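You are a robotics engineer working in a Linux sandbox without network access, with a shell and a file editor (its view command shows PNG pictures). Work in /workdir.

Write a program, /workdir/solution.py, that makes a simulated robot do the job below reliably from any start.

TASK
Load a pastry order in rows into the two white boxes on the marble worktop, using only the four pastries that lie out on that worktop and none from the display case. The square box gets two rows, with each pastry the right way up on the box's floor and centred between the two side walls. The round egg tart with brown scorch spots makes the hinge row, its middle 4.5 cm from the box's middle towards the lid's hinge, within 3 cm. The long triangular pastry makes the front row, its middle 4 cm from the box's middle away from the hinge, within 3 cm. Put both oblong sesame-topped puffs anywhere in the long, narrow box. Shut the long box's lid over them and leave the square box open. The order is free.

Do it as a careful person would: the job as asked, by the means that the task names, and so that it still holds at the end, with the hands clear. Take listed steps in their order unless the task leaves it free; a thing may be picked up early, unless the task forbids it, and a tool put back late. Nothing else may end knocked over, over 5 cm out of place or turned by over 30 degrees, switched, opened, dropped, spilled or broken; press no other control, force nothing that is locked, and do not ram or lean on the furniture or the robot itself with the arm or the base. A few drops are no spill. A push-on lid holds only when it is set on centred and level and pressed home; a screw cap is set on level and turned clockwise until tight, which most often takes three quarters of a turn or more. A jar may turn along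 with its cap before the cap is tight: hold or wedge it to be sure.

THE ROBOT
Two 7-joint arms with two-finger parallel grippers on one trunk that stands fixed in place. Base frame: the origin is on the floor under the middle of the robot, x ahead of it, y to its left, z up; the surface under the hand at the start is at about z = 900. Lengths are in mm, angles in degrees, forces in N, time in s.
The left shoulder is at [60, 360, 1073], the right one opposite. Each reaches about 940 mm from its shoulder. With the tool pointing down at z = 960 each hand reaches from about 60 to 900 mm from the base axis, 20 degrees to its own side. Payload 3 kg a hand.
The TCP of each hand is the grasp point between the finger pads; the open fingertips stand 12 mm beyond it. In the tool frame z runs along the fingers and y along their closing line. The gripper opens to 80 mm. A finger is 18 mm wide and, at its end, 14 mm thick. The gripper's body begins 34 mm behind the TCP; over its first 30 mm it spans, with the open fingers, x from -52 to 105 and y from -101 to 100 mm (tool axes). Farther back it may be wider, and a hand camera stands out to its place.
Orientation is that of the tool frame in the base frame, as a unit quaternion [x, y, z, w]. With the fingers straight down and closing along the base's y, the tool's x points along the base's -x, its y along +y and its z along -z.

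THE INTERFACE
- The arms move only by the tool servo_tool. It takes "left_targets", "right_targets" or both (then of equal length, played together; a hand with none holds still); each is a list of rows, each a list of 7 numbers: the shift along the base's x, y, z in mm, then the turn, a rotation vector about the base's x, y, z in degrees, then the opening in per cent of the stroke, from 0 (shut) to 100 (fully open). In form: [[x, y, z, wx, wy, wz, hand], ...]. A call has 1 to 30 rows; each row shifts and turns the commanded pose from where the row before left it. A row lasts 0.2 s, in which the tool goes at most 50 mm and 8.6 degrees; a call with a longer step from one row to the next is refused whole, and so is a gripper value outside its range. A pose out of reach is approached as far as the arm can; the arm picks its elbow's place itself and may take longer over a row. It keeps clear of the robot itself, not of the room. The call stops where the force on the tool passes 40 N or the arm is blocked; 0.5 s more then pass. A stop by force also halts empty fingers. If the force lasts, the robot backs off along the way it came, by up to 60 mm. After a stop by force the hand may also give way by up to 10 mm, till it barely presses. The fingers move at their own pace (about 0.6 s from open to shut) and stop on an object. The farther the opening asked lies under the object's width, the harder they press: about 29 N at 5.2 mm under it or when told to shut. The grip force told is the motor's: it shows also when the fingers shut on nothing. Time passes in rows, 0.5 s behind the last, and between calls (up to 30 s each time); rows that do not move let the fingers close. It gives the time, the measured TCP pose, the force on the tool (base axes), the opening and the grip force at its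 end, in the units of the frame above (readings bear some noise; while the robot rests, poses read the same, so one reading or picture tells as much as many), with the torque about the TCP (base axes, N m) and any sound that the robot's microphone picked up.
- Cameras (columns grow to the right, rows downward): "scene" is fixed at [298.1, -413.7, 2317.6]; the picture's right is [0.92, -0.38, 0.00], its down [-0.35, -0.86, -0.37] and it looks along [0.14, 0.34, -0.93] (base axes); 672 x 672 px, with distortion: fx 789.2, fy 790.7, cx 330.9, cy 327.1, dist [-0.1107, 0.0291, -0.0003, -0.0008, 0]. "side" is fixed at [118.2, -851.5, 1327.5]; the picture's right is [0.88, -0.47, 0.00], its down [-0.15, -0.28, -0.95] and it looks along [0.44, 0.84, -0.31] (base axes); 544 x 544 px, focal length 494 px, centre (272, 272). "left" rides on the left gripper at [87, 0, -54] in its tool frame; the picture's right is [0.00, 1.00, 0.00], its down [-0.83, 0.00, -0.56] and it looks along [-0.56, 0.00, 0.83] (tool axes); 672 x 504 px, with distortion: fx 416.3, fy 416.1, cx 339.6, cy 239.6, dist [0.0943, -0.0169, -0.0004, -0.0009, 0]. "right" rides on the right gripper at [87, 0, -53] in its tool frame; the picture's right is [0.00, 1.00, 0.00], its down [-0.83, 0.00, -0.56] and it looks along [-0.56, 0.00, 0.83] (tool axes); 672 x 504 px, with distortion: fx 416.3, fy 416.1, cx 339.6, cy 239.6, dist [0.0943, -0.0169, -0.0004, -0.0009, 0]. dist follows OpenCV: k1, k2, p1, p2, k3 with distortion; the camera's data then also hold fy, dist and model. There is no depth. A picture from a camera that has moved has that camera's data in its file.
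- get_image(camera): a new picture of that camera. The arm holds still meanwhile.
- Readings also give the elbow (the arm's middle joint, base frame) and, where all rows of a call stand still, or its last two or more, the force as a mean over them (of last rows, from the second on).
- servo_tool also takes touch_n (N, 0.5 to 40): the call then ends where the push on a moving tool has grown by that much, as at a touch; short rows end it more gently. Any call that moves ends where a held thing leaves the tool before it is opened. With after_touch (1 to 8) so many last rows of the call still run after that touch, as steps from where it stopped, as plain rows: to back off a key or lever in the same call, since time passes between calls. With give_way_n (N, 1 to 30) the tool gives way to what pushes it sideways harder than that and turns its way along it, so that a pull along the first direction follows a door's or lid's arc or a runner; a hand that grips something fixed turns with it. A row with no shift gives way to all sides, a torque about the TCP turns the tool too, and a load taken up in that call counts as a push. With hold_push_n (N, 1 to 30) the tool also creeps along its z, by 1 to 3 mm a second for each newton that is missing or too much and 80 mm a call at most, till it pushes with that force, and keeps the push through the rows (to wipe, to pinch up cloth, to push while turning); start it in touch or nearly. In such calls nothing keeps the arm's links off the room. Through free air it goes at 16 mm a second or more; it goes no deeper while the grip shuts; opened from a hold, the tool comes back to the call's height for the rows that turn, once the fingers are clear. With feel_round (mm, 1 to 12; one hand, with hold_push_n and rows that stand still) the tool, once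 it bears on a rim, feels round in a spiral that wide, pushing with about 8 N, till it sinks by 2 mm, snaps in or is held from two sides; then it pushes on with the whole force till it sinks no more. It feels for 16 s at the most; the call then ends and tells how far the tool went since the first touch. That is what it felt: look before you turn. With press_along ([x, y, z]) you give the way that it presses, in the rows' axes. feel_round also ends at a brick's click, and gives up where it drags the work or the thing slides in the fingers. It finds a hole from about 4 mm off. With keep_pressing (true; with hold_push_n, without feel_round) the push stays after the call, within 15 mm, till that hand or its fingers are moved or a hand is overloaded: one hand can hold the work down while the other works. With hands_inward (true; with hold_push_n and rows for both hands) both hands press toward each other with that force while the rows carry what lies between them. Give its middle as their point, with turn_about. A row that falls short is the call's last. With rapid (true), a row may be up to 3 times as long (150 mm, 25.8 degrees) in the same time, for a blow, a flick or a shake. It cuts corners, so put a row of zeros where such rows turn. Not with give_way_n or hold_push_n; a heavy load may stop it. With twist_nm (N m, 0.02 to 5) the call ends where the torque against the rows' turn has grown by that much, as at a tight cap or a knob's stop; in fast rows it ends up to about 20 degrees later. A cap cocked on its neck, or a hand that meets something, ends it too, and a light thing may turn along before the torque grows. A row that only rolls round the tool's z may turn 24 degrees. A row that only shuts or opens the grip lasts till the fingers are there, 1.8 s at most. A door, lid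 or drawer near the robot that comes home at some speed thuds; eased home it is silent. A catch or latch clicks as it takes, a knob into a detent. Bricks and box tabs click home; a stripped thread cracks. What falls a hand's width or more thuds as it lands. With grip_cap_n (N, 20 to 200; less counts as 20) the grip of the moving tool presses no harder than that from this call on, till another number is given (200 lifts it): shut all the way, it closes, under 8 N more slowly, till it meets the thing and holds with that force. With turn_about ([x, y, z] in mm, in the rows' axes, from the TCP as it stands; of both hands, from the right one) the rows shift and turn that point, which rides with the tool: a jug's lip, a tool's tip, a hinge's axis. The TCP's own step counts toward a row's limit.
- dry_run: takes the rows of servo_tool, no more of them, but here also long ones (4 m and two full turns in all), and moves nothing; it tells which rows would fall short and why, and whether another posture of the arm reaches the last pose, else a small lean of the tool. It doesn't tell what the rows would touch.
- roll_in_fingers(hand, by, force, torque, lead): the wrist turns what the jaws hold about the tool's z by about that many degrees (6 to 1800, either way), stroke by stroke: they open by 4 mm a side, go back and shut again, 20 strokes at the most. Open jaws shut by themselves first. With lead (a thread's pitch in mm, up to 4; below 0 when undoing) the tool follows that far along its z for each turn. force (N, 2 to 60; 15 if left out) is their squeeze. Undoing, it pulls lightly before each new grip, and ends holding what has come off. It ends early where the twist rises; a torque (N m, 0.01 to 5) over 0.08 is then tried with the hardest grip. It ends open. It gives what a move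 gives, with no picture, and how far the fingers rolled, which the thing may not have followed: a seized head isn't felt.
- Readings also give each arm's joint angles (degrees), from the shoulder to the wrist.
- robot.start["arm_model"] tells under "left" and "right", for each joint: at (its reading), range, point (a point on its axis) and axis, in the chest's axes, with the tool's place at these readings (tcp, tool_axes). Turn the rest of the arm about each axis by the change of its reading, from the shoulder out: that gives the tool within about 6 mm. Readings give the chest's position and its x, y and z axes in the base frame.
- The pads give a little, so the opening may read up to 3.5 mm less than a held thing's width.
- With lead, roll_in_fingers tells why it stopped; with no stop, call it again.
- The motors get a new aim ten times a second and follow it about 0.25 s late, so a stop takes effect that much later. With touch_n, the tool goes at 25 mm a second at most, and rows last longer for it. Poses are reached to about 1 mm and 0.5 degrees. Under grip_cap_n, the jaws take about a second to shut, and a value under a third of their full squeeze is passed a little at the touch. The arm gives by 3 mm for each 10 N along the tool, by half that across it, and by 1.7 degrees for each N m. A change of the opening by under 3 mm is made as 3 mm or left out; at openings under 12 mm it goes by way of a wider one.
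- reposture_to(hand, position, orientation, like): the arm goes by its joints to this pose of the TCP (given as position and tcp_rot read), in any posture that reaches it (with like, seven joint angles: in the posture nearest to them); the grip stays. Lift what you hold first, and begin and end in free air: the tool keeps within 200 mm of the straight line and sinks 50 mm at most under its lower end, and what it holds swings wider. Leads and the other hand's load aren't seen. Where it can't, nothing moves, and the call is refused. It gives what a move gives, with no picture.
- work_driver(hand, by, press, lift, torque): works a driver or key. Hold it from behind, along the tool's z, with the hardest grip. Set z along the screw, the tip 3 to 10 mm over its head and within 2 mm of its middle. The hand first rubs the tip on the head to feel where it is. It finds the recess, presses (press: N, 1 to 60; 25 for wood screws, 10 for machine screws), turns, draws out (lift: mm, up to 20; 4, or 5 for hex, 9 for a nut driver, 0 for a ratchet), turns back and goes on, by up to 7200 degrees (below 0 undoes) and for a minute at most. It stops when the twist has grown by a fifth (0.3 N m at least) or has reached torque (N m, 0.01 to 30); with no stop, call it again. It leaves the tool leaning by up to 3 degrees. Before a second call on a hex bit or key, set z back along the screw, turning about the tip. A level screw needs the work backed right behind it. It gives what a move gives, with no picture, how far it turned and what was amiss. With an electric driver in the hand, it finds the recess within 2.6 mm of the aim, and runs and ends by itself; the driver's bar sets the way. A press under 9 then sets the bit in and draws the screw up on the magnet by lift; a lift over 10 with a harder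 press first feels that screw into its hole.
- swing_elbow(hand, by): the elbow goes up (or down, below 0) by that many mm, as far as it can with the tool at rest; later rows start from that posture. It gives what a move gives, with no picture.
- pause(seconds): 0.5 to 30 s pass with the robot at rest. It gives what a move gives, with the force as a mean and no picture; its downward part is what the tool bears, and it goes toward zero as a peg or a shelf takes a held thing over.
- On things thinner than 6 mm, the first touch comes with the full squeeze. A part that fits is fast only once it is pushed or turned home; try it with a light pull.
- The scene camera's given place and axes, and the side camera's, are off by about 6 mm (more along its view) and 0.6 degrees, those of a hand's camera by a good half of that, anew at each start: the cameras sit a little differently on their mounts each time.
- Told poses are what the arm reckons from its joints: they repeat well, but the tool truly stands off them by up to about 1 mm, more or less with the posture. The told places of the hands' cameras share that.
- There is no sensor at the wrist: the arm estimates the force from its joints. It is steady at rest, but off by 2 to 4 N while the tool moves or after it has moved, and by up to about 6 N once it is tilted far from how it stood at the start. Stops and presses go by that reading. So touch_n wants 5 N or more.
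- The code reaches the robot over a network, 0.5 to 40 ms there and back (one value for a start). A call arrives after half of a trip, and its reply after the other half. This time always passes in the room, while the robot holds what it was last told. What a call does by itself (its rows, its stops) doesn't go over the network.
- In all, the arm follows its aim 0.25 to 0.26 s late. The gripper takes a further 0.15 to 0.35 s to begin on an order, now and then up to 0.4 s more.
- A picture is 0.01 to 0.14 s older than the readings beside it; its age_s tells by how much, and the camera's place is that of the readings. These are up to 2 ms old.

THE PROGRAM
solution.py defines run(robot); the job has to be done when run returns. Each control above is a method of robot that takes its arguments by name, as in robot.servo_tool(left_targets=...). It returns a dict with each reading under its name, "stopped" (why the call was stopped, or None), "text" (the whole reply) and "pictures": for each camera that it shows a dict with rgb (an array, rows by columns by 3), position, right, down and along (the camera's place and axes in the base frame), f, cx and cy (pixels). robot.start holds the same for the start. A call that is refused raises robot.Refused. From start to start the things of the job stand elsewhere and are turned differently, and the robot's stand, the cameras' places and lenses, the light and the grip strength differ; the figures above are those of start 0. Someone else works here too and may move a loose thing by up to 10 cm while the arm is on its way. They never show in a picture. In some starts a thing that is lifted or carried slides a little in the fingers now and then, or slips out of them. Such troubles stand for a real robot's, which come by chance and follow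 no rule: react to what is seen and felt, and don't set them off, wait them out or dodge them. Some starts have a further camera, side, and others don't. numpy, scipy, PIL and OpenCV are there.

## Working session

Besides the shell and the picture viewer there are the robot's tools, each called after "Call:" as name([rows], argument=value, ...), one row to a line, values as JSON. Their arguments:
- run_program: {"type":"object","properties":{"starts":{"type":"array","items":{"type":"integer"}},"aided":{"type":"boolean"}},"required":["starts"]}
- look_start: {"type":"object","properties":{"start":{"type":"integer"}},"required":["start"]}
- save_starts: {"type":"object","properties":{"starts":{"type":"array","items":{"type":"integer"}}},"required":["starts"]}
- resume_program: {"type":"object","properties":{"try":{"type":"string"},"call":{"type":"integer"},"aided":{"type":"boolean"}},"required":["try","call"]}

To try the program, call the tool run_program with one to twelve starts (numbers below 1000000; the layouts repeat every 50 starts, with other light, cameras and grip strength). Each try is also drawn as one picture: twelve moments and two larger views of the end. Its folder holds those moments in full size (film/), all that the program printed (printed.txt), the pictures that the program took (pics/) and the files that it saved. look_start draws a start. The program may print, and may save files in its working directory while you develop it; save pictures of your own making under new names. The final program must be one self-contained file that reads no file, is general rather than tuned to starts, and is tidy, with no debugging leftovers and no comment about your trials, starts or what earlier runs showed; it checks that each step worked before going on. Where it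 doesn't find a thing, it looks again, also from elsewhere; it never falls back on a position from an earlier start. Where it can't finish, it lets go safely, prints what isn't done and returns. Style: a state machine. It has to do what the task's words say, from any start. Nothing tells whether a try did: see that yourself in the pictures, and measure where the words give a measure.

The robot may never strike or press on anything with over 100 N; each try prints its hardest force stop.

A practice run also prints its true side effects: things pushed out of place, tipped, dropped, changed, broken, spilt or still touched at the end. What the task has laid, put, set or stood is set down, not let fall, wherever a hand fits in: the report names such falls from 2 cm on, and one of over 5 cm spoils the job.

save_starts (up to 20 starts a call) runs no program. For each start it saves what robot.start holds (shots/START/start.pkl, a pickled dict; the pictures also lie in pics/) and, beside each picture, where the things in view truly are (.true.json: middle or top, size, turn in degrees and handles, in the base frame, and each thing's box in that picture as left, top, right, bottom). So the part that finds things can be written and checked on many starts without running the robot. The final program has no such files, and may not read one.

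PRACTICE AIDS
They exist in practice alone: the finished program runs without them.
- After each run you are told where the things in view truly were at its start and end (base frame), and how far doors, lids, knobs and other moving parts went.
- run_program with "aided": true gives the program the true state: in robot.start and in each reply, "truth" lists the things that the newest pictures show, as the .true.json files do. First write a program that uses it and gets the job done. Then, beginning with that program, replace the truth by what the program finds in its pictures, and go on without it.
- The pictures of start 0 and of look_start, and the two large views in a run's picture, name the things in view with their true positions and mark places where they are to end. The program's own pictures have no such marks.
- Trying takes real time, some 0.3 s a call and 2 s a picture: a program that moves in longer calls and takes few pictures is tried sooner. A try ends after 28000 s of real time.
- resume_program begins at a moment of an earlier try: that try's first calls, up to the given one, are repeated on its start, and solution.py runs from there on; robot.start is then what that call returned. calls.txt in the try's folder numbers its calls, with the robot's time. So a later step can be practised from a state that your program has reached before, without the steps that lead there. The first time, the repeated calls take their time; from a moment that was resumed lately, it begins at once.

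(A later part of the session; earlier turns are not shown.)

```bash
cd /workdir && cat src/d_pastry.py src/e_arm.py
```

```text
# ---------------------------------------------------------------- pastries

class Shape:
    """A kind of pastry: a rounded polygon from above, drawn in by some mm at each height."""

    SPAN, SCALE = 130, 3

    def __init__(self, name, corners, rounding, profile, symmetry):
        self.name, self.symmetry = name, symmetry
        self.levels, self.insets = np.array(profile, float).T
        core = np.zeros((2 * self.SPAN * self.SCALE,) * 2, np.uint8)
        cv2.fillPoly(core, [np.round(np.add(corners, self.SPAN) * self.SCALE).astype(np.int32)], 1)
        inside, outside = (cv2.distanceTransform(m, cv2.DIST_L2, cv2.DIST_MASK_PRECISE) for m in (core, 1 - core))
        self.nearness = self.SPAN + rounding + (np.maximum(inside - 1, 0) - outside) / self.SCALE
        rim = outlines((self.nearness > self.SPAN).astype(np.uint8))[0]
        self.outline = rim[::3 * self.SCALE, 0] / self.SCALE - self.SPAN
        self.girth = norm(self.outline - np.roll(self.outline, 1, axis=0)).sum()
        self.size = np.array([*np.ptp(self.outline, axis=0), self.levels[-1]])
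        self.skin = np.vstack([np.c_[ring, np.full(len(ring), z)] for z, inset in profile for ring in
                               [outlines((self.nearness > self.SPAN + inset).astype(np.uint8))[0][::7 * self.SCALE, 0]
                                / self.SCALE - self.SPAN]])

    def beyond(self, points):
        """How far points (x, y) in the pastry's frame lie outside its outline."""
        return self.SPAN - sample(self.nearness, (points + self.SPAN) * self.SCALE)

    def facing(self, eye):
        """Points of the surface that face an eye, both in the pastry's frame."""
        grid = np.array(list(itertools.product(*[np.arange(-s / 2, s / 2, 2.5) for s in self.size[:2]], [self.size[2] / 2])))
        levels = np.arange(self.levels[-1], self.size[2] / 2 - 1, -1)
        points = eye + (grid - eye)[:, None] * ((levels - eye[2]) / (grid[0, 2] - eye[2]))[:, None]
        inside = self.beyond(points[..., :2]) + np.interp(levels, self.levels, self.insets) < 0
        return points[np.arange(len(grid)), inside.argmax(1)][inside.any(1)]

    def misses(self, eye, rays, origins, axes):
        """By how much each ray passes the pastry, for each of its poses; below 0 it goes through."""
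        eyes, rays = (eye - origins)[:, None] @ axes, rays @ axes
        reach = (self.levels - eyes[..., 2:]) / np.minimum(rays[..., 2:], -1e-3)
        points = eyes[..., None, :2] + rays[..., None, :2] * reach[..., None]
        return (self.beyond(points) + self.insets).min(-1)


SESAME = Shape("sesame puff", [(-28, -7), (28, -7), (28, 7), (-28, 7)], 16.5,
               [(3, 4), (9, 1), (15, 0), (21, 0.5), (26, 2), (30, 4.5), (34, 8.5), (38, 16)], 180)
TART = Shape("egg tart", [(0, 0)], 35.5, [(3, 12), (18, 4), (22, 1), (26, 0), (29, 1.5), (31, 4)], 15)
TRIANGLE = Shape("triangular pastry", [(-71, -31), (0, -33), (72, -31), (12, 18), (-1, 32), (-5, 32), (-16, 18)], 5.5,
                 [(3, 3), (8, 0.5), (13, 0), (18, 1.5), (23, 5), (28, 10), (32, 16), (36, 26)], 360)


class Silhouette:
    """The outline of a golden patch in a view, as rays, less the parts where something covers it."""

    def __init__(self, view, contour, boxes, level=TABLE + 18):
        pixels = contour[::max(1, len(contour) // 90), 0].astype(float)
        spots = view.ground(pixels, level)
        lengths = norm(np.roll(spots, 2, axis=0) - np.roll(spots, -2, axis=0)) / 4
        clear = np.ones(len(pixels), bool)
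        for step in ((4, 0), (-4, 0), (0, 4), (0, -4)):
            clear &= sample(view.free, pixels + step) > 0
            for box in boxes:
                clear &= ~box.hides(view.ground(pixels + step, level), view.eye)
        self.eye, self.spots, self.lengths = view.eye, spots, lengths[clear]
        self.rays = spots[clear] - view.eye
        self.blur = 1.3 + 1.5 * norm(spots.mean(0) - view.eye) / view.focal[0]
        self.area = cv2.contourArea(spots[:, :2].astype(np.float32))

    def rate(self, shape, origins, axes, slack=1.0):
        """For each pose, the share of the shape's outline that this one follows."""
        miss = shape.misses(self.eye, self.rays, origins, axes) / (self.blur * slack)
        worth = 1.5 * np.exp(-miss ** 2 / 2) - np.where(miss > 3, 0.15, 0.5)
        return worth @ self.lengths / shape.girth

    def fit(self, shape, near=None, within=np.inf):
        """The place (x, y, yaw) on the worktop at which the shape matches best, and its rating."""
        def rate(places, slack):
            return self.rate(shape, places * [1, 1, 0] + TABLE * UP, spin(UP, places[:, 2]), slack)

        low, high = self.spots.min(0), self.spots.max(0)
        seeds = np.array(list(itertools.product(np.arange(low[0], high[0], 9), np.arange(low[1], high[1], 9),
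                                                range(0, shape.symmetry, 15))))
        if near is not None:
            seeds = seeds[norm(seeds[:, :2] - near[:2]) < within]
        if len(seeds) == 0 or len(self.rays) < 10:
            return None, 0.0
        place, _ = climb(lambda p: rate(p, 2), seeds[rate(seeds, 3).argmax()], [3, 3, 5], 2)
        return climb(lambda p: rate(p, 1), place, [1, 1, 1.5], 4)


def silhouettes(view, boxes):
    found = [Silhouette(view, contour, boxes) for contour in outlines(view.baked) if len(contour) > 40]
    return [s for s in found if 700 < s.area < 25000 and np.ptp(s.spots, axis=0).max() < 320]


class Pastry:
    def __init__(self, shape, place):
        self.shape, self.place = shape, place

    @property
    def skin(self):
        return placed(self.shape.skin, self.place)


def find_pastries(views, boxes, wanted):
    """The wanted pastries that the views agree on; views agree only on what lies on the worktop."""
    sightings = [(shape, *s.fit(shape)) for view in views for s in silhouettes(view, boxes) for shape in set(wanted)]
    sightings = [s for s in sightings if s[2] > 0.3]
    rated = []
    for shape, place, rating in sightings:
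        same = [r for s, p, r in sightings if s is shape and math.dist(p[:2], place[:2]) < 15]
        if rating > (0.5 if len(same) > 1 else 0.7):
            rated.append((rating + sum(r ** 3 for r in same), shape, place))
    found, wanted = [], list(wanted)
    for _, shape, place in sorted(rated, key=lambda r: -r[0]):
        if shape in wanted and all(norm(p.skin[:, :2] - place[:2]).min() > 15
                                   and math.dist(p.place[:2], place[:2]) > 35 for p in found):
            wanted.remove(shape)
            found.append(Pastry(shape, place))
    return found


# ---------------------------------------------------------------- arms

# A pose is (x, y, z, yaw, pitch, roll). With the last three at 0 the fingers point down and the
# camera is on the robot's side; yaw is not wrapped, so it also tells which way the wrist is wound.
OPEN, TOUCH = 80.0, 7.0
CAMERA, GAZE = np.array([87.0, 0.0, -54.0]), np.array([-0.56, 0.0, 0.83])
# Blocks as (x0, x1, y0, y1, z0, z1) in the tool frame, mirrored in y; the fingers' y counts from the pad.
FINGER_BLOCKS = np.array([(-9, 9, 0, 15, -7, 11), (-10, 10, 4, 21, -16, -6), (-10, 10, 10, 26, -36, -15)], float)
HAND_BLOCKS = np.array([(-17, 17, -102, 102, -60, -34), (-23, 23, -102, 102, -108, -55), (-52, 0, -17, 17, -84, -44),
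                        (-30, 30, -93, 93, -152, -108), (-44, 44, -30, 30, -160, -108)], float)
HAND_RODS = (((93, 0, -63), (92, 0, -63), 20), ((20, 0, -96), (85, 0, -68), 8), ((0, 0, -140), (0, 0, -260), 46))


def tool_axes(poses):
    poses = np.asarray(poses, float)
    return spin(UP, poses[..., 3]) @ np.diag([-1.0, 1, -1]) @ spin((0, 1, 0), poses[..., 4]) @ spin((1, 0, 0), poses[..., 5])


def shifted(pose, shift):
    return pose + np.r_[shift, 0, 0, 0]


def between(poses, step, turn):
    """The poses, with more put in so that none is more than a step or a turn from the next."""
    dense = [poses[0]]
    for a, b in zip(poses, poses[1:]):
        count = max(1, math.ceil(max(norm((b - a)[:3]) / step, abs(b - a)[3:].sum() / turn)))
        dense += list(np.linspace(a, b, count + 1)[1:])
    return np.array(dense)


def rod_distance(points, a, b):
    offset, rod = points - a, b - a
    share = np.clip((offset * rod).sum(-1) / (rod * rod).sum(-1), 0, 1)
    return norm(offset - share[..., None] * rod)


class Arm:
    """One arm: its kinematics and bulk, its moves and its camera."""

    def __init__(self, robot, hand):
        self.robot, self.hand, self.side = robot, hand, 1 if hand == "left" else -1
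        model, chest = robot.start["arm_model"][hand], np.array(robot.start["chest axes"])
        origin = np.array(robot.start["chest position"])
        self.rest, self.limits = np.array(model["at"]), np.array(model["range"])
        self.pivots, self.axles = np.array(model["point"]) @ chest + origin, np.array(model["axis"]) @ chest
        self.axles /= norm(self.axles)[:, None]
        self.rest_tcp = np.array(model["tcp"]) @ chest + origin
        self.rest_axes = Rotation.from_matrix((np.array(model["tool_axes"]) @ chest).T).as_matrix()
        self.shoulder = self.pivots[0]
        self.mount = np.zeros(3)
        self.note(robot.start)
        self.aim, self.asked = self.pose, min(self.gap, OPEN)

    def winding(self, pose):
        """By how many half turns the pose has the wrist wound from the middle of its range."""
        return (pose[3] - bearing(pose[:3] - self.shoulder) - self.side * self.limits[6].mean()) / 180

    def wound(self, pose):
        """The pose with its yaw taken into the range that the wrist can turn through."""
        return pose - np.array([0, 0, 0, 360, 0, 0]) * round(self.winding(pose) / 2)

    def lookout(self, angle, from_behind=False):
        """A pose high over the worktop, so many degrees outward from straight ahead of the shoulder."""
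        radius, rise, turn, pitch = (640, 430, 180, 20) if from_behind else (410, 460, 0, 13)
        spot = self.shoulder + radius * heading(self.side * angle)
        return self.wound(np.r_[spot[:2], TABLE + rise, self.side * angle + turn, pitch, 0])

    def chain(self, joints):
        turn, shift = np.tile(np.eye(3), (len(joints), 1, 1)), np.zeros((len(joints), 3))
        pivots, axles = [], []
        for j, (pivot, axle) in enumerate(zip(self.pivots, self.axles)):
            pivots.append(turn @ pivot + shift)
            axles.append(turn @ axle)
            turn = turn @ spin(axle, joints[:, j] - self.rest[j])
            shift = pivots[-1] - turn @ pivot
        return turn @ self.rest_tcp + shift, turn @ self.rest_axes, np.stack(pivots, 1), np.stack(axles, 1)

    def solve(self, poses):
        """Joint angles with the elbow up for each pose, and whether they reach it with room to spare."""
        out = poses[:, :3] - self.shoulder
        azimuth, goal = np.degrees(np.arctan2(out[:, 1], out[:, 0])), tool_axes(poses)
        joints = np.tile([0.0, 20, 0, 95, 0, 100, 0], (len(poses), 1))
        joints[:, 0], joints[:, 6] = -self.side * azimuth, self.side * (poses[:, 3] - azimuth)
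        for _ in range(14):
            tcp, axes, pivots, axles = self.chain(joints)
            error = np.hstack([(poses[:, :3] - tcp) / 300, np.cross(axes, goal, axis=1).sum(2) / 2])
            effect = np.dstack([np.cross(axles, tcp[:, None] - pivots) / 300, axles])
            effect[:, 2] = 0
            step = (effect @ np.linalg.solve(effect.transpose(0, 2, 1) @ effect + 1e-3 * np.eye(6), error[..., None]))[..., 0]
            joints += np.degrees(step / np.maximum(1, abs(step).max(1, keepdims=True) / 0.5))
        spare = np.minimum(joints - self.limits[:, 0], self.limits[:, 1] - joints).min(1)
        return joints, (norm(error) < 0.003) & (spare > 4) & (joints[:, 3] > 40)

    def clearance(self, poses, gap, obstacles, load=None):
        """Least distance of the hand, wrist, forearm and load from the obstacle points, for each pose."""
        joints, reached = self.solve(poses)
        _, axes, pivots, axles = self.chain(joints)
        blocks = np.vstack([FINGER_BLOCKS + np.array([0, 0, 1, 1, 0, 0]) * gap / 2, HAND_BLOCKS]).astype(np.float32)
        corners = np.array([(x, side * y, z) for block in blocks for side in (-1, 1)
                            for x, y, z in itertools.product(*block.reshape(3, 2))])
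        room = np.full(len(poses), -99.0)
        for i in np.flatnonzero(reached):
            tcp, up = poses[i, :3], axes[i, 2]
            points = obstacles - tcp
            points = (points[(points[:, 2] > -60) & (norm(points[:, :2]) < 150 + np.maximum(points[:, 2], 0))] @ axes[i]).astype(np.float32)
            least = tcp[2] - TABLE + min((corners @ up).min() + 2, np.dot(HAND_RODS[0][0], up) - HAND_RODS[0][2])
            if len(points):
                x, y, z = points[:, :1], abs(points[:, 1:2]), points[:, 2:]
                over = [np.maximum(blocks[:, 2 * k] - v, v - blocks[:, 2 * k + 1]) for k, v in enumerate((x, y, z))]
                deepest = np.maximum.reduce(over).min()
                least = min(least, deepest if deepest < 0 else np.sqrt(sum(np.maximum(o, 0) ** 2 for o in over).min()))
                wrist, back = (pivots[i, 5] - tcp) @ axes[i], axles[i, 4] @ axes[i]
                back = back * np.sign(axles[i, 4] @ (pivots[i, 3] - pivots[i, 5]))
                aside = np.cross(wrist, UP) / norm(wrist[:2])
                rods = HAND_RODS + (() if points[:, 2].min() > -110 else (
                    (wrist * UP, wrist, 50), (wrist, wrist + 80 * aside, 55),
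                    (wrist + 88 * aside, wrist + 80 * aside + 150 * back, 42),
                    (wrist + 45 * aside + 180 * back, wrist + 300 * back, 62)))
                for a, b, radius in rods:
                    least = min(least, rod_distance(points, np.float32(a), np.float32(b)).min() - radius)
                if load is not None:
                    least = min(least, load.distance(points))
            room[i] = min(least, 30)
        return room

    def note(self, reply):
        self.gap, self.squeeze = reply[self.hand + "_finger_gap"], reply[self.hand + "_grasp_force"]
        self.tcp = np.array(reply[self.hand + "_position"], float)
        self.axes = Rotation.from_quat(reply[self.hand + "_tcp_rot"]).as_matrix()
        yaw, pitch, roll = Rotation.from_matrix(self.axes @ np.diag([-1.0, 1, -1])).as_euler("ZYX", degrees=True)
        about = bearing(self.tcp - self.shoulder) + self.side * reply[self.hand + "_joint angles"][6]
        self.pose = np.r_[self.tcp, about + wrap(yaw - about), pitch, -roll]

    def servo(self, rows, **options):
        rows = [[*map(float, row), float(self.asked / OPEN * 100)] for row in rows]
        reply = self.robot.servo_tool(**{self.hand + "_targets": rows}, **options)
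        self.note(reply)
        return reply["stopped"]

    def follow(self, goal, speed, touch=None):
        """Go straight to a pose. Gives the reason if a force stopped the hand on the way.

        The robot also stops when a light grip eases; only a look tells whether the load has gone.
        """
        for _ in range(8):
            poses = between([self.aim, goal], speed * 0.2, min(8.0, speed / 15))
            axes = Rotation.from_matrix(tool_axes(poses))
            rows = np.hstack([np.diff(poses[:, :3], axis=0), (axes[1:] * axes[:-1].inv()).as_rotvec(degrees=True)])
            calls = (self.servo(rows[i:i + 30], **({"touch_n": touch} if touch else {})) for i in range(0, len(rows), 30))
            stopped = next(filter(None, calls), None)
            off = self.pose - goal
            self.aim = self.pose if stopped or norm(off[:3]) > 2 or norm(off[3:]) > 1.5 else goal
            if "left the tool" not in (stopped or ""):
                break
        return stopped

    def go(self, goal, speed):
        stopped = self.follow(goal, speed)
        if not stopped and self.aim is not goal:
            stopped = self.follow(goal, speed / 2)
        if stopped or norm(self.pose - goal) > 6:
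            raise Trouble(f"the {self.hand} hand did not get there: {stopped or 'out of reach'}")

    def lower(self, goal, speed, touch=TOUCH):
        """Go to a pose, stopping at a touch. Tells whether the hand got there."""
        self.follow(goal, speed, touch)
        return norm(self.tcp - goal[:3]) < 4

    def swing(self, *poses):
        """Go through poses in free air by the joints, which keeps the elbow up."""
        for pose, joints in zip(poses, self.solve(np.array(poses))[0]):
            self.note(self.robot.reposture_to(hand=self.hand, position=pose[:3].tolist(), like=joints.tolist(),
                                              orientation=Rotation.from_matrix(tool_axes(pose)).as_quat().tolist()))
            self.aim = self.pose
            if norm(self.pose - pose) > 15:
                raise Trouble(f"the {self.hand} arm was held up")
        self.wait(0.6)
        self.aim = self.pose

    def jaws(self, gap, settle=1.0):
        if gap != self.asked:
            self.asked = gap
            self.servo([np.zeros(6)])
            self.wait(settle)

    def wait(self, seconds):
        self.note(self.robot.pause(seconds=seconds))

    def grips(self):
        """Whether something is between the jaws, from a mean of the noisy grip force."""
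        total = self.squeeze
        for _ in range(4):
            self.wait(0.5)
            total += self.squeeze
        return total / 5 > 0.33

    def look(self):
        picture = self.robot.get_image(camera=self.hand)["pictures"][self.hand]
        return View(picture, self.tcp, self.axes, self.gap, self.mount)

    def look_from(self, pose):
        self.swing(pose)
        return self.look()
```

```bash
cd /workdir && cat src/f_plan.py
```

```text
# ---------------------------------------------------------------- the worktop

class Load:
    """A pastry in the hand: its pose in the tool frame, and the pattern that it showed when gripped."""

    BLURS = (9.0, 2.5)

    def __init__(self, shape, place, view):
        self.shape = shape
        self.origin, self.axes = (np.r_[place[:2], TABLE] - view.tcp) @ view.axes, view.axes.T @ spin(UP, place[2])
        self.level = self.axes[:, 2]
        points = shape.facing(((view.eye - view.tcp) @ view.axes - self.origin) @ self.axes)
        self.points = points[view.shows(cv2.erode(view.baked, disc(12)), placed(points, place))]
        self.pattern = {blur: sample(view.detail(blur), view.pixel(placed(self.points, place))) for blur in self.BLURS}

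    @property
    def tilt(self):
        return math.degrees(math.acos(min(1.0, self.level @ self.axes[:, 2])))

    def distance(self, points):
        points = (points - self.origin) @ self.axes
        half = self.shape.size[2] / 2
        return np.maximum(self.shape.beyond(points[:, :2]), abs(points[:, 2] - half) - half).min()

    def track(self, view):
        """Follow the pastry's slide and tilt between the fingers. Tells whether it is still seen there."""
        details = {blur: view.detail(blur) for blur in self.BLURS}

        def moved(changes):
            turns = spin((0, 1, 0), changes[:, 3]) @ spin(UP, changes[:, 4])
            return changes[:, :3] + turns @ self.origin, turns @ self.axes

        def rate(changes, blur):
            origins, axes = moved(changes)
            pixels = view.pixel((self.points @ axes.transpose(0, 2, 1) + origins[:, None]) @ view.axes.T + view.tcp)
            seen, pattern = sample(details[blur], pixels), self.pattern[blur]
            return seen @ pattern / (norm(seen) * norm(pattern) + 1e-6) - abs(changes).sum(1) / 400

        coarse, fine = self.BLURS
        seeds = np.array(list(itertools.product(range(-16, 17, 2), (-2, 0, 2), range(0, 13, 2), range(-24, 25, 4), (0,))), float)
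        change, _ = climb(lambda c: rate(c, coarse), seeds[rate(seeds, coarse).argmax()], [1, 1, 1, 2, 2], 2)
        change, self.rating = climb(lambda c: rate(c, fine), change, [0.4, 0.4, 0.4, 0.8, 0.8], 2)
        if self.rating > 0.4:
            (self.origin,), (self.axes,) = moved(change[None])
        return self.rating > 0.4

    def pose_for(self, place, like):
        """The hand's pose, leaning like the given one, that sets the pastry down at a place."""
        pose = like.copy()
        if self.shape is not TART:
            pose[3] += wrap(place[2] - bearing(tool_axes(pose) @ self.axes[:, 0]), 180)
        middle = self.shape.size[2] / 2 * UP
        pose[:3] = np.r_[place[:2], TABLE + 1] + middle - tool_axes(pose) @ (self.origin + self.axes @ middle)
        pose[2] = max(pose[2], like[2])
        return pose


class Worktop:
    """What is known to be where, and the ways for a hand to move among it."""

    def __init__(self):
        self.square, self.long = Box("square box", 180, 180, 50, 115), Box("long box", 190, 100, 52, 98)
        self.boxes = (self.square, self.long)
        self.pastries = []
        self.clutter = np.zeros((0, 3))
        self.hull = np.zeros((0, 2), np.float32)

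    def chart(self, views):
        """Note where there surely is worktop, what else stands on it, and a bound for the wall behind."""
        frames = [placed(box.wire(box.lid, 10)[0], box.place) for box in self.boxes]
        things = np.vstack([p.skin for p in self.pastries] + frames)
        self.hull = cv2.convexHull(np.vstack([self.hull, things[things[:, 2] < TABLE + 30, :2]], dtype=np.float32))[:, 0]
        ahead = bearing(self.hull.min(0) + self.hull.max(0))
        wall = [((things @ heading(ahead)).max() + 110, y, z) for y in range(-800, 800, 30) for z in range(0, 400, 30)]
        found = [placed(np.array(wall), (0, 0, ahead))]
        grid = np.meshgrid(*[np.arange(low - 200, high + 200, 6) for low, high in zip(self.hull.min(0), self.hull.max(0))])
        for colour, z, least in (("dark", 30, 3), ("dark", 55, 3), ("dark", 80, 3), ("red", 12, 0), ("red", 26, 0)):
            points = np.dstack([*grid, np.full(grid[0].shape, TABLE + z)]).reshape(-1, 3)
            looks, hits = np.zeros((2, len(points)))
            for view in views:
                seen = view.shows(view.free, points) & ~self.hides(points, view.eye)
                looks += seen
                hits += seen & view.shows(cv2.dilate(getattr(view, colour), disc(2)), points)
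            solid = np.uint8((hits >= 2) & (hits > 0.8 * looks)).reshape(grid[0].shape)
            solid = cv2.morphologyEx(solid, cv2.MORPH_OPEN, disc(least))
            points = points[(solid - cv2.erode(solid, disc(1))).ravel() > 0]
            found.append(points[KDTree(things).query(points)[0] > 15])
        self.clutter = np.vstack(found)
        self.clutter = self.clutter[~np.any([box.covers(self.clutter, 5) for box in self.boxes], axis=0)]

    def hides(self, points, eye):
        return np.any([box.hides(points, eye) for box in self.boxes], axis=0)

    def supports(self, place, margin):
        return cv2.pointPolygonTest(self.hull, (float(place[0]), float(place[1])), True) > margin

    def obstacles(self, without=None):
        """Points of all that a hand must keep off, but for one pastry or for one box's lid."""
        parts = [self.clutter] + [p.skin for p in self.pastries if p is not without]
        return np.vstack(parts + [box.skin(box.panels(box.lid)[:4 if box is without else 6]) for box in self.boxes])

    def route(self, arm, goal, obstacles, load=None):
        """Poses that lead the hand to the goal in straight lines; a load stays low and over the worktop."""
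        ends = np.array([arm.aim, goal])
        own = np.maximum(arm.clearance(ends, arm.gap, obstacles, load), -8)

        def clear(poses):
            needed = (own - 2 + norm(poses[:, None, :3] - ends[:, :3]) / 12).min(1)
            return arm.clearance(poses, arm.gap, obstacles, load) >= np.minimum(needed, 16)

        asides = [0 * UP] + [far * heading(way + far) for way in range(0, 360, 60) for far in (90, 240)]
        nodes = [np.r_[(end[:3] + aside)[:2], z, other[3:]] for end, other, aside in itertools.product(ends, ends, asides)
                 for z in {max(end[2], TABLE + rise) for rise in (0, 110, 200, 280, 350)}]
        nodes = np.vstack([ends, np.array(nodes)[clear(np.array(nodes))]])
        costs = norm(nodes[:, None, :3] - nodes[:, :3]) + 1.5 * norm(nodes[:, None, 3:] - nodes[:, 3:]) + 60
        if load:
            risks = np.array([(node[2] - TABLE) / 200 + 3 * (not self.supports(node, 0)) for node in nodes])
            costs *= risks[:, None] + risks
        passed = set()
        for _ in range(1500):
            before = dijkstra(costs, indices=1, return_predecessors=True)[1]
            if before[0] < 0:
                break
            path = [0]
            while path[-1] != 1:
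                path.append(before[path[-1]])
            for a, b in zip(path, path[1:]):
                if (a, b) not in passed and not clear(between(nodes[[a, b]], 18, 8)[1:]).all():
                    costs[a, b] = costs[b, a] = np.inf
                    break
                passed.add((a, b))
            else:
                return nodes[path[1:]]
        raise Trouble(f"no free way for the {arm.hand} hand")

    def viewpoint(self, arms, points, distances, views, lowest):
        """The arm and pose that best show the points, from another side than the given views do."""
        middle, obstacles, options = points.mean(0), self.obstacles(), []
        for arm in arms:
            poses = np.array([(0, 0, 0, yaw, pitch, 0) for yaw in range(0, 360, 30) for pitch in (-15, 5, 25)], float)
            poses = np.array([arm.wound(shifted(pose, middle - tool_axes(pose) @ (CAMERA + GAZE * distance)))
                              for pose in poses for distance in distances])
            for pose in poses[(arm.clearance(poses, OPEN, obstacles) > 25) & (poses[:, 2] > lowest)]:
                axes = tool_axes(pose)
                eye = pose[:3] + axes @ CAMERA
                fresh = min([norm(axes @ GAZE - view.frame[2]) for view in views] + [0.6])
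                effort = norm(pose - arm.aim) / 4000 + norm(eye - middle) / 1000
                options.append((fresh - self.hides(points, eye).mean() - effort, arm, pose))
        if not options:
            raise Trouble("no place to look from")
        return max(options, key=lambda option: option[0])[1:]


# ---------------------------------------------------------------- plans

@dataclass(frozen=True)
class Grip:
    """Where the fingers go in a pastry's frame, their openings, and the heights and leans that will do."""
    x: float
    y: float
    turn: float
    wide: float
    holding: float
    release: float
    heights: tuple
    rolls: tuple = (0, -5, 5, -10, 10)
    lifts: bool = True
    pushes: bool = False
    wedges: bool = False

    @cached_property
    def holds(self):
        """(cost, (pitch, roll)), the surest hold first."""
        return sorted((abs(pitch) / 6 + abs(roll), (pitch, roll)) for pitch in PITCHES for roll in self.rolls)

    def pose(self, place, z, turn, hold):
        return np.r_[placed(np.array([[self.x, self.y, z]]), place)[0], place[2] + self.turn + turn, hold]


def pushing(shape, way, gap=34):
    """The grip in which the sides of both fingers touch a pastry to push it that way."""
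    faces = np.array([(9, side * (gap / 2 + y), 0) for side in (-1, 1) for y in (0, 12)]) @ spin(UP, -way)
    back = next(d for d in range(120, 0, -1) if shape.beyond((faces - d * heading(way))[:, :2]).min() < 0)
    return Grip(*(-back * heading(way))[:2], way, gap, gap, gap, (24, 30), rolls=(0,), lifts=False, pushes=True)


GRIPS = {SESAME: Grip(0, 0, 0, 50, 41.6, 52, (20, 23, 26), wedges=True),
         TART: Grip(0, 0, 0, 80, 66, 77, (22, 25, 28, 31), rolls=(0,)),
         TRIANGLE: Grip(-2, 0, 0, 80, 66.5, 77, (19, 22, 25, 28))}
PUSHES = {SESAME: [pushing(SESAME, way) for way in (90, -90)] + [pushing(SESAME, way, 20) for way in (0, 180)],
          TART: [pushing(TART, way) for way in range(0, 360, 45)],
          TRIANGLE: [pushing(TRIANGLE, way) for way in (90, -90)]}
CORNER_GRIPS = [Grip(side * 56, -26, -side * 20, 50, 20, 44, (14, 17), lifts=False) for side in (-1, 1)]
PITCHES = (0, -5, -9, -13, -18, -25, -33, -42, 8, 16, 25, 33, 42)
RUN_UP = 6.0


def way_out(pose, boxed=False):
    """The poses by which a hand rises from a pastry; it looks from the last of them."""
    return np.array([pose, shifted(pose, 30 * UP), shifted(pose, 30 * UP + 40 * (UP if boxed else -tool_axes(pose)[:, 2]))])


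def tightness(room):
    return np.where(room < 0.5, np.inf, np.maximum(9 - room, 0) ** 2 / 8)


@dataclass
class Stand:
    """A hand's pose at a pastry that lies at a place."""
    cost: float
    arm: Arm
    hold: tuple
    pose: np.ndarray
    place: np.ndarray


@dataclass
class Move:
    """A pastry's move, into its box (boxed) or to another place."""
    pastry: Pastry
    grip: Grip
    pick: Stand
    put: Stand
    boxed: bool


class Planner:
    """Finds the next move for one pastry."""

    def __init__(self, top, arms, pastry):
        self.top, self.arms, self.pastry, self.shape = top, arms, pastry, pastry.shape
        self.grip, self.obstacles = GRIPS[pastry.shape], top.obstacles(pastry)

    def targets(self):
        """Places in its box at which the pastry may be set down, each with a cost."""
        if self.shape is SESAME:
            box, options = self.top.long, [(side * x, 0, 90, abs(x - 37) / 4) for side in (-1, 1) for x in (37, 40, 33)]
        elif self.shape is TART:
            box, options = self.top.square, [(x, y, 90, abs(x) / 2 + (45 - y) / 3) for x in (0, -8, 8) for y in (45, 40, 35)]
        else:
            box, options = self.top.square, [(0, -21, turn, 0) for turn in (0, 180)]
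        return [(np.r_[box.at(x, y)[:2], box.place[2] + turn], cost) for x, y, turn, cost in options]

    def stand(self, arm, grip, hold, places, gap, boxed=False, near=None):
        """The cheapest way to stand at any of the places with this hold, or None."""
        turns = (0, 180) if grip is not GRIPS[TART] else (0, -15, 15, 180) if boxed else range(0, 360, 15)
        options = [(cost + (z - grip.heights[0]) / 2, arm.wound(grip.pose(place, z, turn, hold)), place)
                   for (place, cost), turn, z in itertools.product(places, turns, grip.heights[:None if boxed else 2])]
        if near is not None:
            options = [min(options, key=lambda option: norm(option[1] - near))]
        costs, poses, places = map(np.array, zip(*options))
        if norm(poses[:, :2] - arm.shoulder[:2]).min() > 880:
            return None
        room = arm.clearance(poses, gap, self.obstacles)
        costs = costs + np.array([arm.winding(pose) for pose in poses]) ** 4 + (30 - room) / 40
        best, limit = None, np.inf
        for i in np.argsort(costs + tightness(room)):
            if costs[i] + tightness(room[i]) >= limit:
                break
            cost = costs[i] + tightness(arm.clearance(between(way_out(poses[i], boxed), 14, 10), gap, self.obstacles).min())
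            if cost < limit:
                best, limit = Stand(cost, arm, hold, poses[i], places[i]), cost
        return best

    def pick(self, arm, grip, hold, near=None):
        place = self.pastry.place - grip.pushes * RUN_UP * heading(self.pastry.place[2] + grip.turn)
        return self.stand(arm, grip, hold, [(place, 0)], grip.wide, near=near)

    def put(self, arm, hold):
        return self.stand(arm, self.grip, hold, self.targets(), self.grip.release, boxed=True)

    def cheapest(self, grip, stand, spread):
        """What stand(arm, hold) gives for the holds that cost at most a spread more than each arm's best."""
        found = []
        for arm in self.arms:
            limit = np.inf
            for cost, hold in grip.holds:
                if cost < limit and (option := stand(arm, hold)):
                    option.cost += cost
                    limit = min(limit, option.cost + spread)
                    found.append(option)
        return sorted(found, key=lambda option: option.cost)

    @cached_property
    def puts(self):
        return self.cheapest(self.grip, self.put, 4)

    def direct(self):
        """The move that brings the pastry into its box in one go, or None."""
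        best, limit = None, np.inf
        for put in self.puts:
            if put.cost < limit and (pick := self.pick(put.arm, self.grip, put.hold)) and pick.cost + put.cost < limit:
                best, limit = Move(self.pastry, self.grip, pick, put, True), pick.cost + put.cost
        return best

    def slide(self, grip, pick, place, margin):
        """The move that slides the pastry straight to a place, or None if something is in the way."""
        turn = pick.pose[3] - pick.place[2] - grip.turn
        start, end = (grip.pose(p, pick.pose[2] - TABLE, turn, pick.hold) for p in (self.pastry.place, place))
        room = pick.arm.clearance(between([start, *way_out(end)], 12, 6), grip.release, self.obstacles).min()
        gaps = [self.elbow_room(p) for p in np.linspace(self.pastry.place, place, 12)]
        if room > 0.5 and min(gaps) > min(gaps[0] - 1, margin):
            return Move(self.pastry, grip, pick, Stand(float(tightness(room)), pick.arm, pick.hold, end, place), False)
        return None

    def elbow_room(self, place):
        low = self.obstacles[self.obstacles[:, 2] < TABLE + 40]
        return self.shape.beyond(((low - np.r_[place[:2], 0]) @ spin(UP, place[2]))[:, :2]).min()

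    def nudge(self, spot):
        """The move that pushes the pastry, which lies in its box, up to a spot; or None."""
        place = self.pastry.place
        way = spot - np.r_[place[:2], TABLE]
        grip = max(PUSHES[self.shape], key=lambda g: heading(place[2] + g.turn) @ way)
        picks = self.cheapest(grip, lambda arm, hold: self.pick(arm, grip, hold), 1)
        goal = np.r_[spot[:2], place[2] + wrap(self.top.square.place[2] - place[2], 180) * (self.shape is TRIANGLE)]
        return next(filter(None, (self.slide(grip, pick, goal, -3) for pick in picks)), None)

    def staging(self):
        """A move to a place on the worktop from where the pastry can go into its box, or None."""
        start = self.pastry.place
        puts = [put for arm in self.arms for put in [p for p in self.puts if p.arm is arm][:4]]
        grips = [self.grip] + PUSHES[self.shape] + CORNER_GRIPS * (self.shape is TRIANGLE)
        picks = [(grip, pick) for grip in grips
                 for pick in self.cheapest(grip, lambda arm, hold, g=grip: self.pick(arm, g, hold), 1)[:3]]
        steps = [(far / 40 + abs(turn) / 20, far * heading(start[2] + way) + turn * UP)
                 for far in (25, 45, 70, 100, 130, 170, 220, 280) for way in range(0, 360, 15)
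                 for turn in ((0,) if self.shape is TART else (0, -20, 20, -45, 45, 90))]
        best, limit = None, np.inf
        for cost, step in sorted(steps, key=lambda s: s[0]) if puts and picks else ():
            place = start + step
            if cost + min(p.cost for p in puts) + min(p.cost for _, p in picks) >= limit:
                break
            if not self.top.supports(place, 20) or self.elbow_room(place) < 12:
                continue
            onward = [(put, self.stand(put.arm, self.grip, put.hold, [(place, 0)], self.grip.wide + 10)) for put in puts]
            cost += min((put.cost + 3 * pick.cost for put, pick in onward if pick), default=np.inf)
            for grip, pick in picks:
                if cost + pick.cost >= limit or grip.pushes and abs(wrap(bearing(step) - start[2] - grip.turn)) > 16:
                    continue
                if grip.lifts:
                    put = self.stand(pick.arm, grip, pick.hold, [(place, 0)], grip.release)
                    move = put and Move(self.pastry, grip, pick, put, False)
                else:
                    move = abs(step[2]) < (1 if grip.pushes else 50) and self.slide(grip, pick, place, 4)
                if move and (total := cost + pick.cost + move.put.cost + 2 * (not grip.lifts)) < limit:
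                    best, limit = move, total
        return best
```

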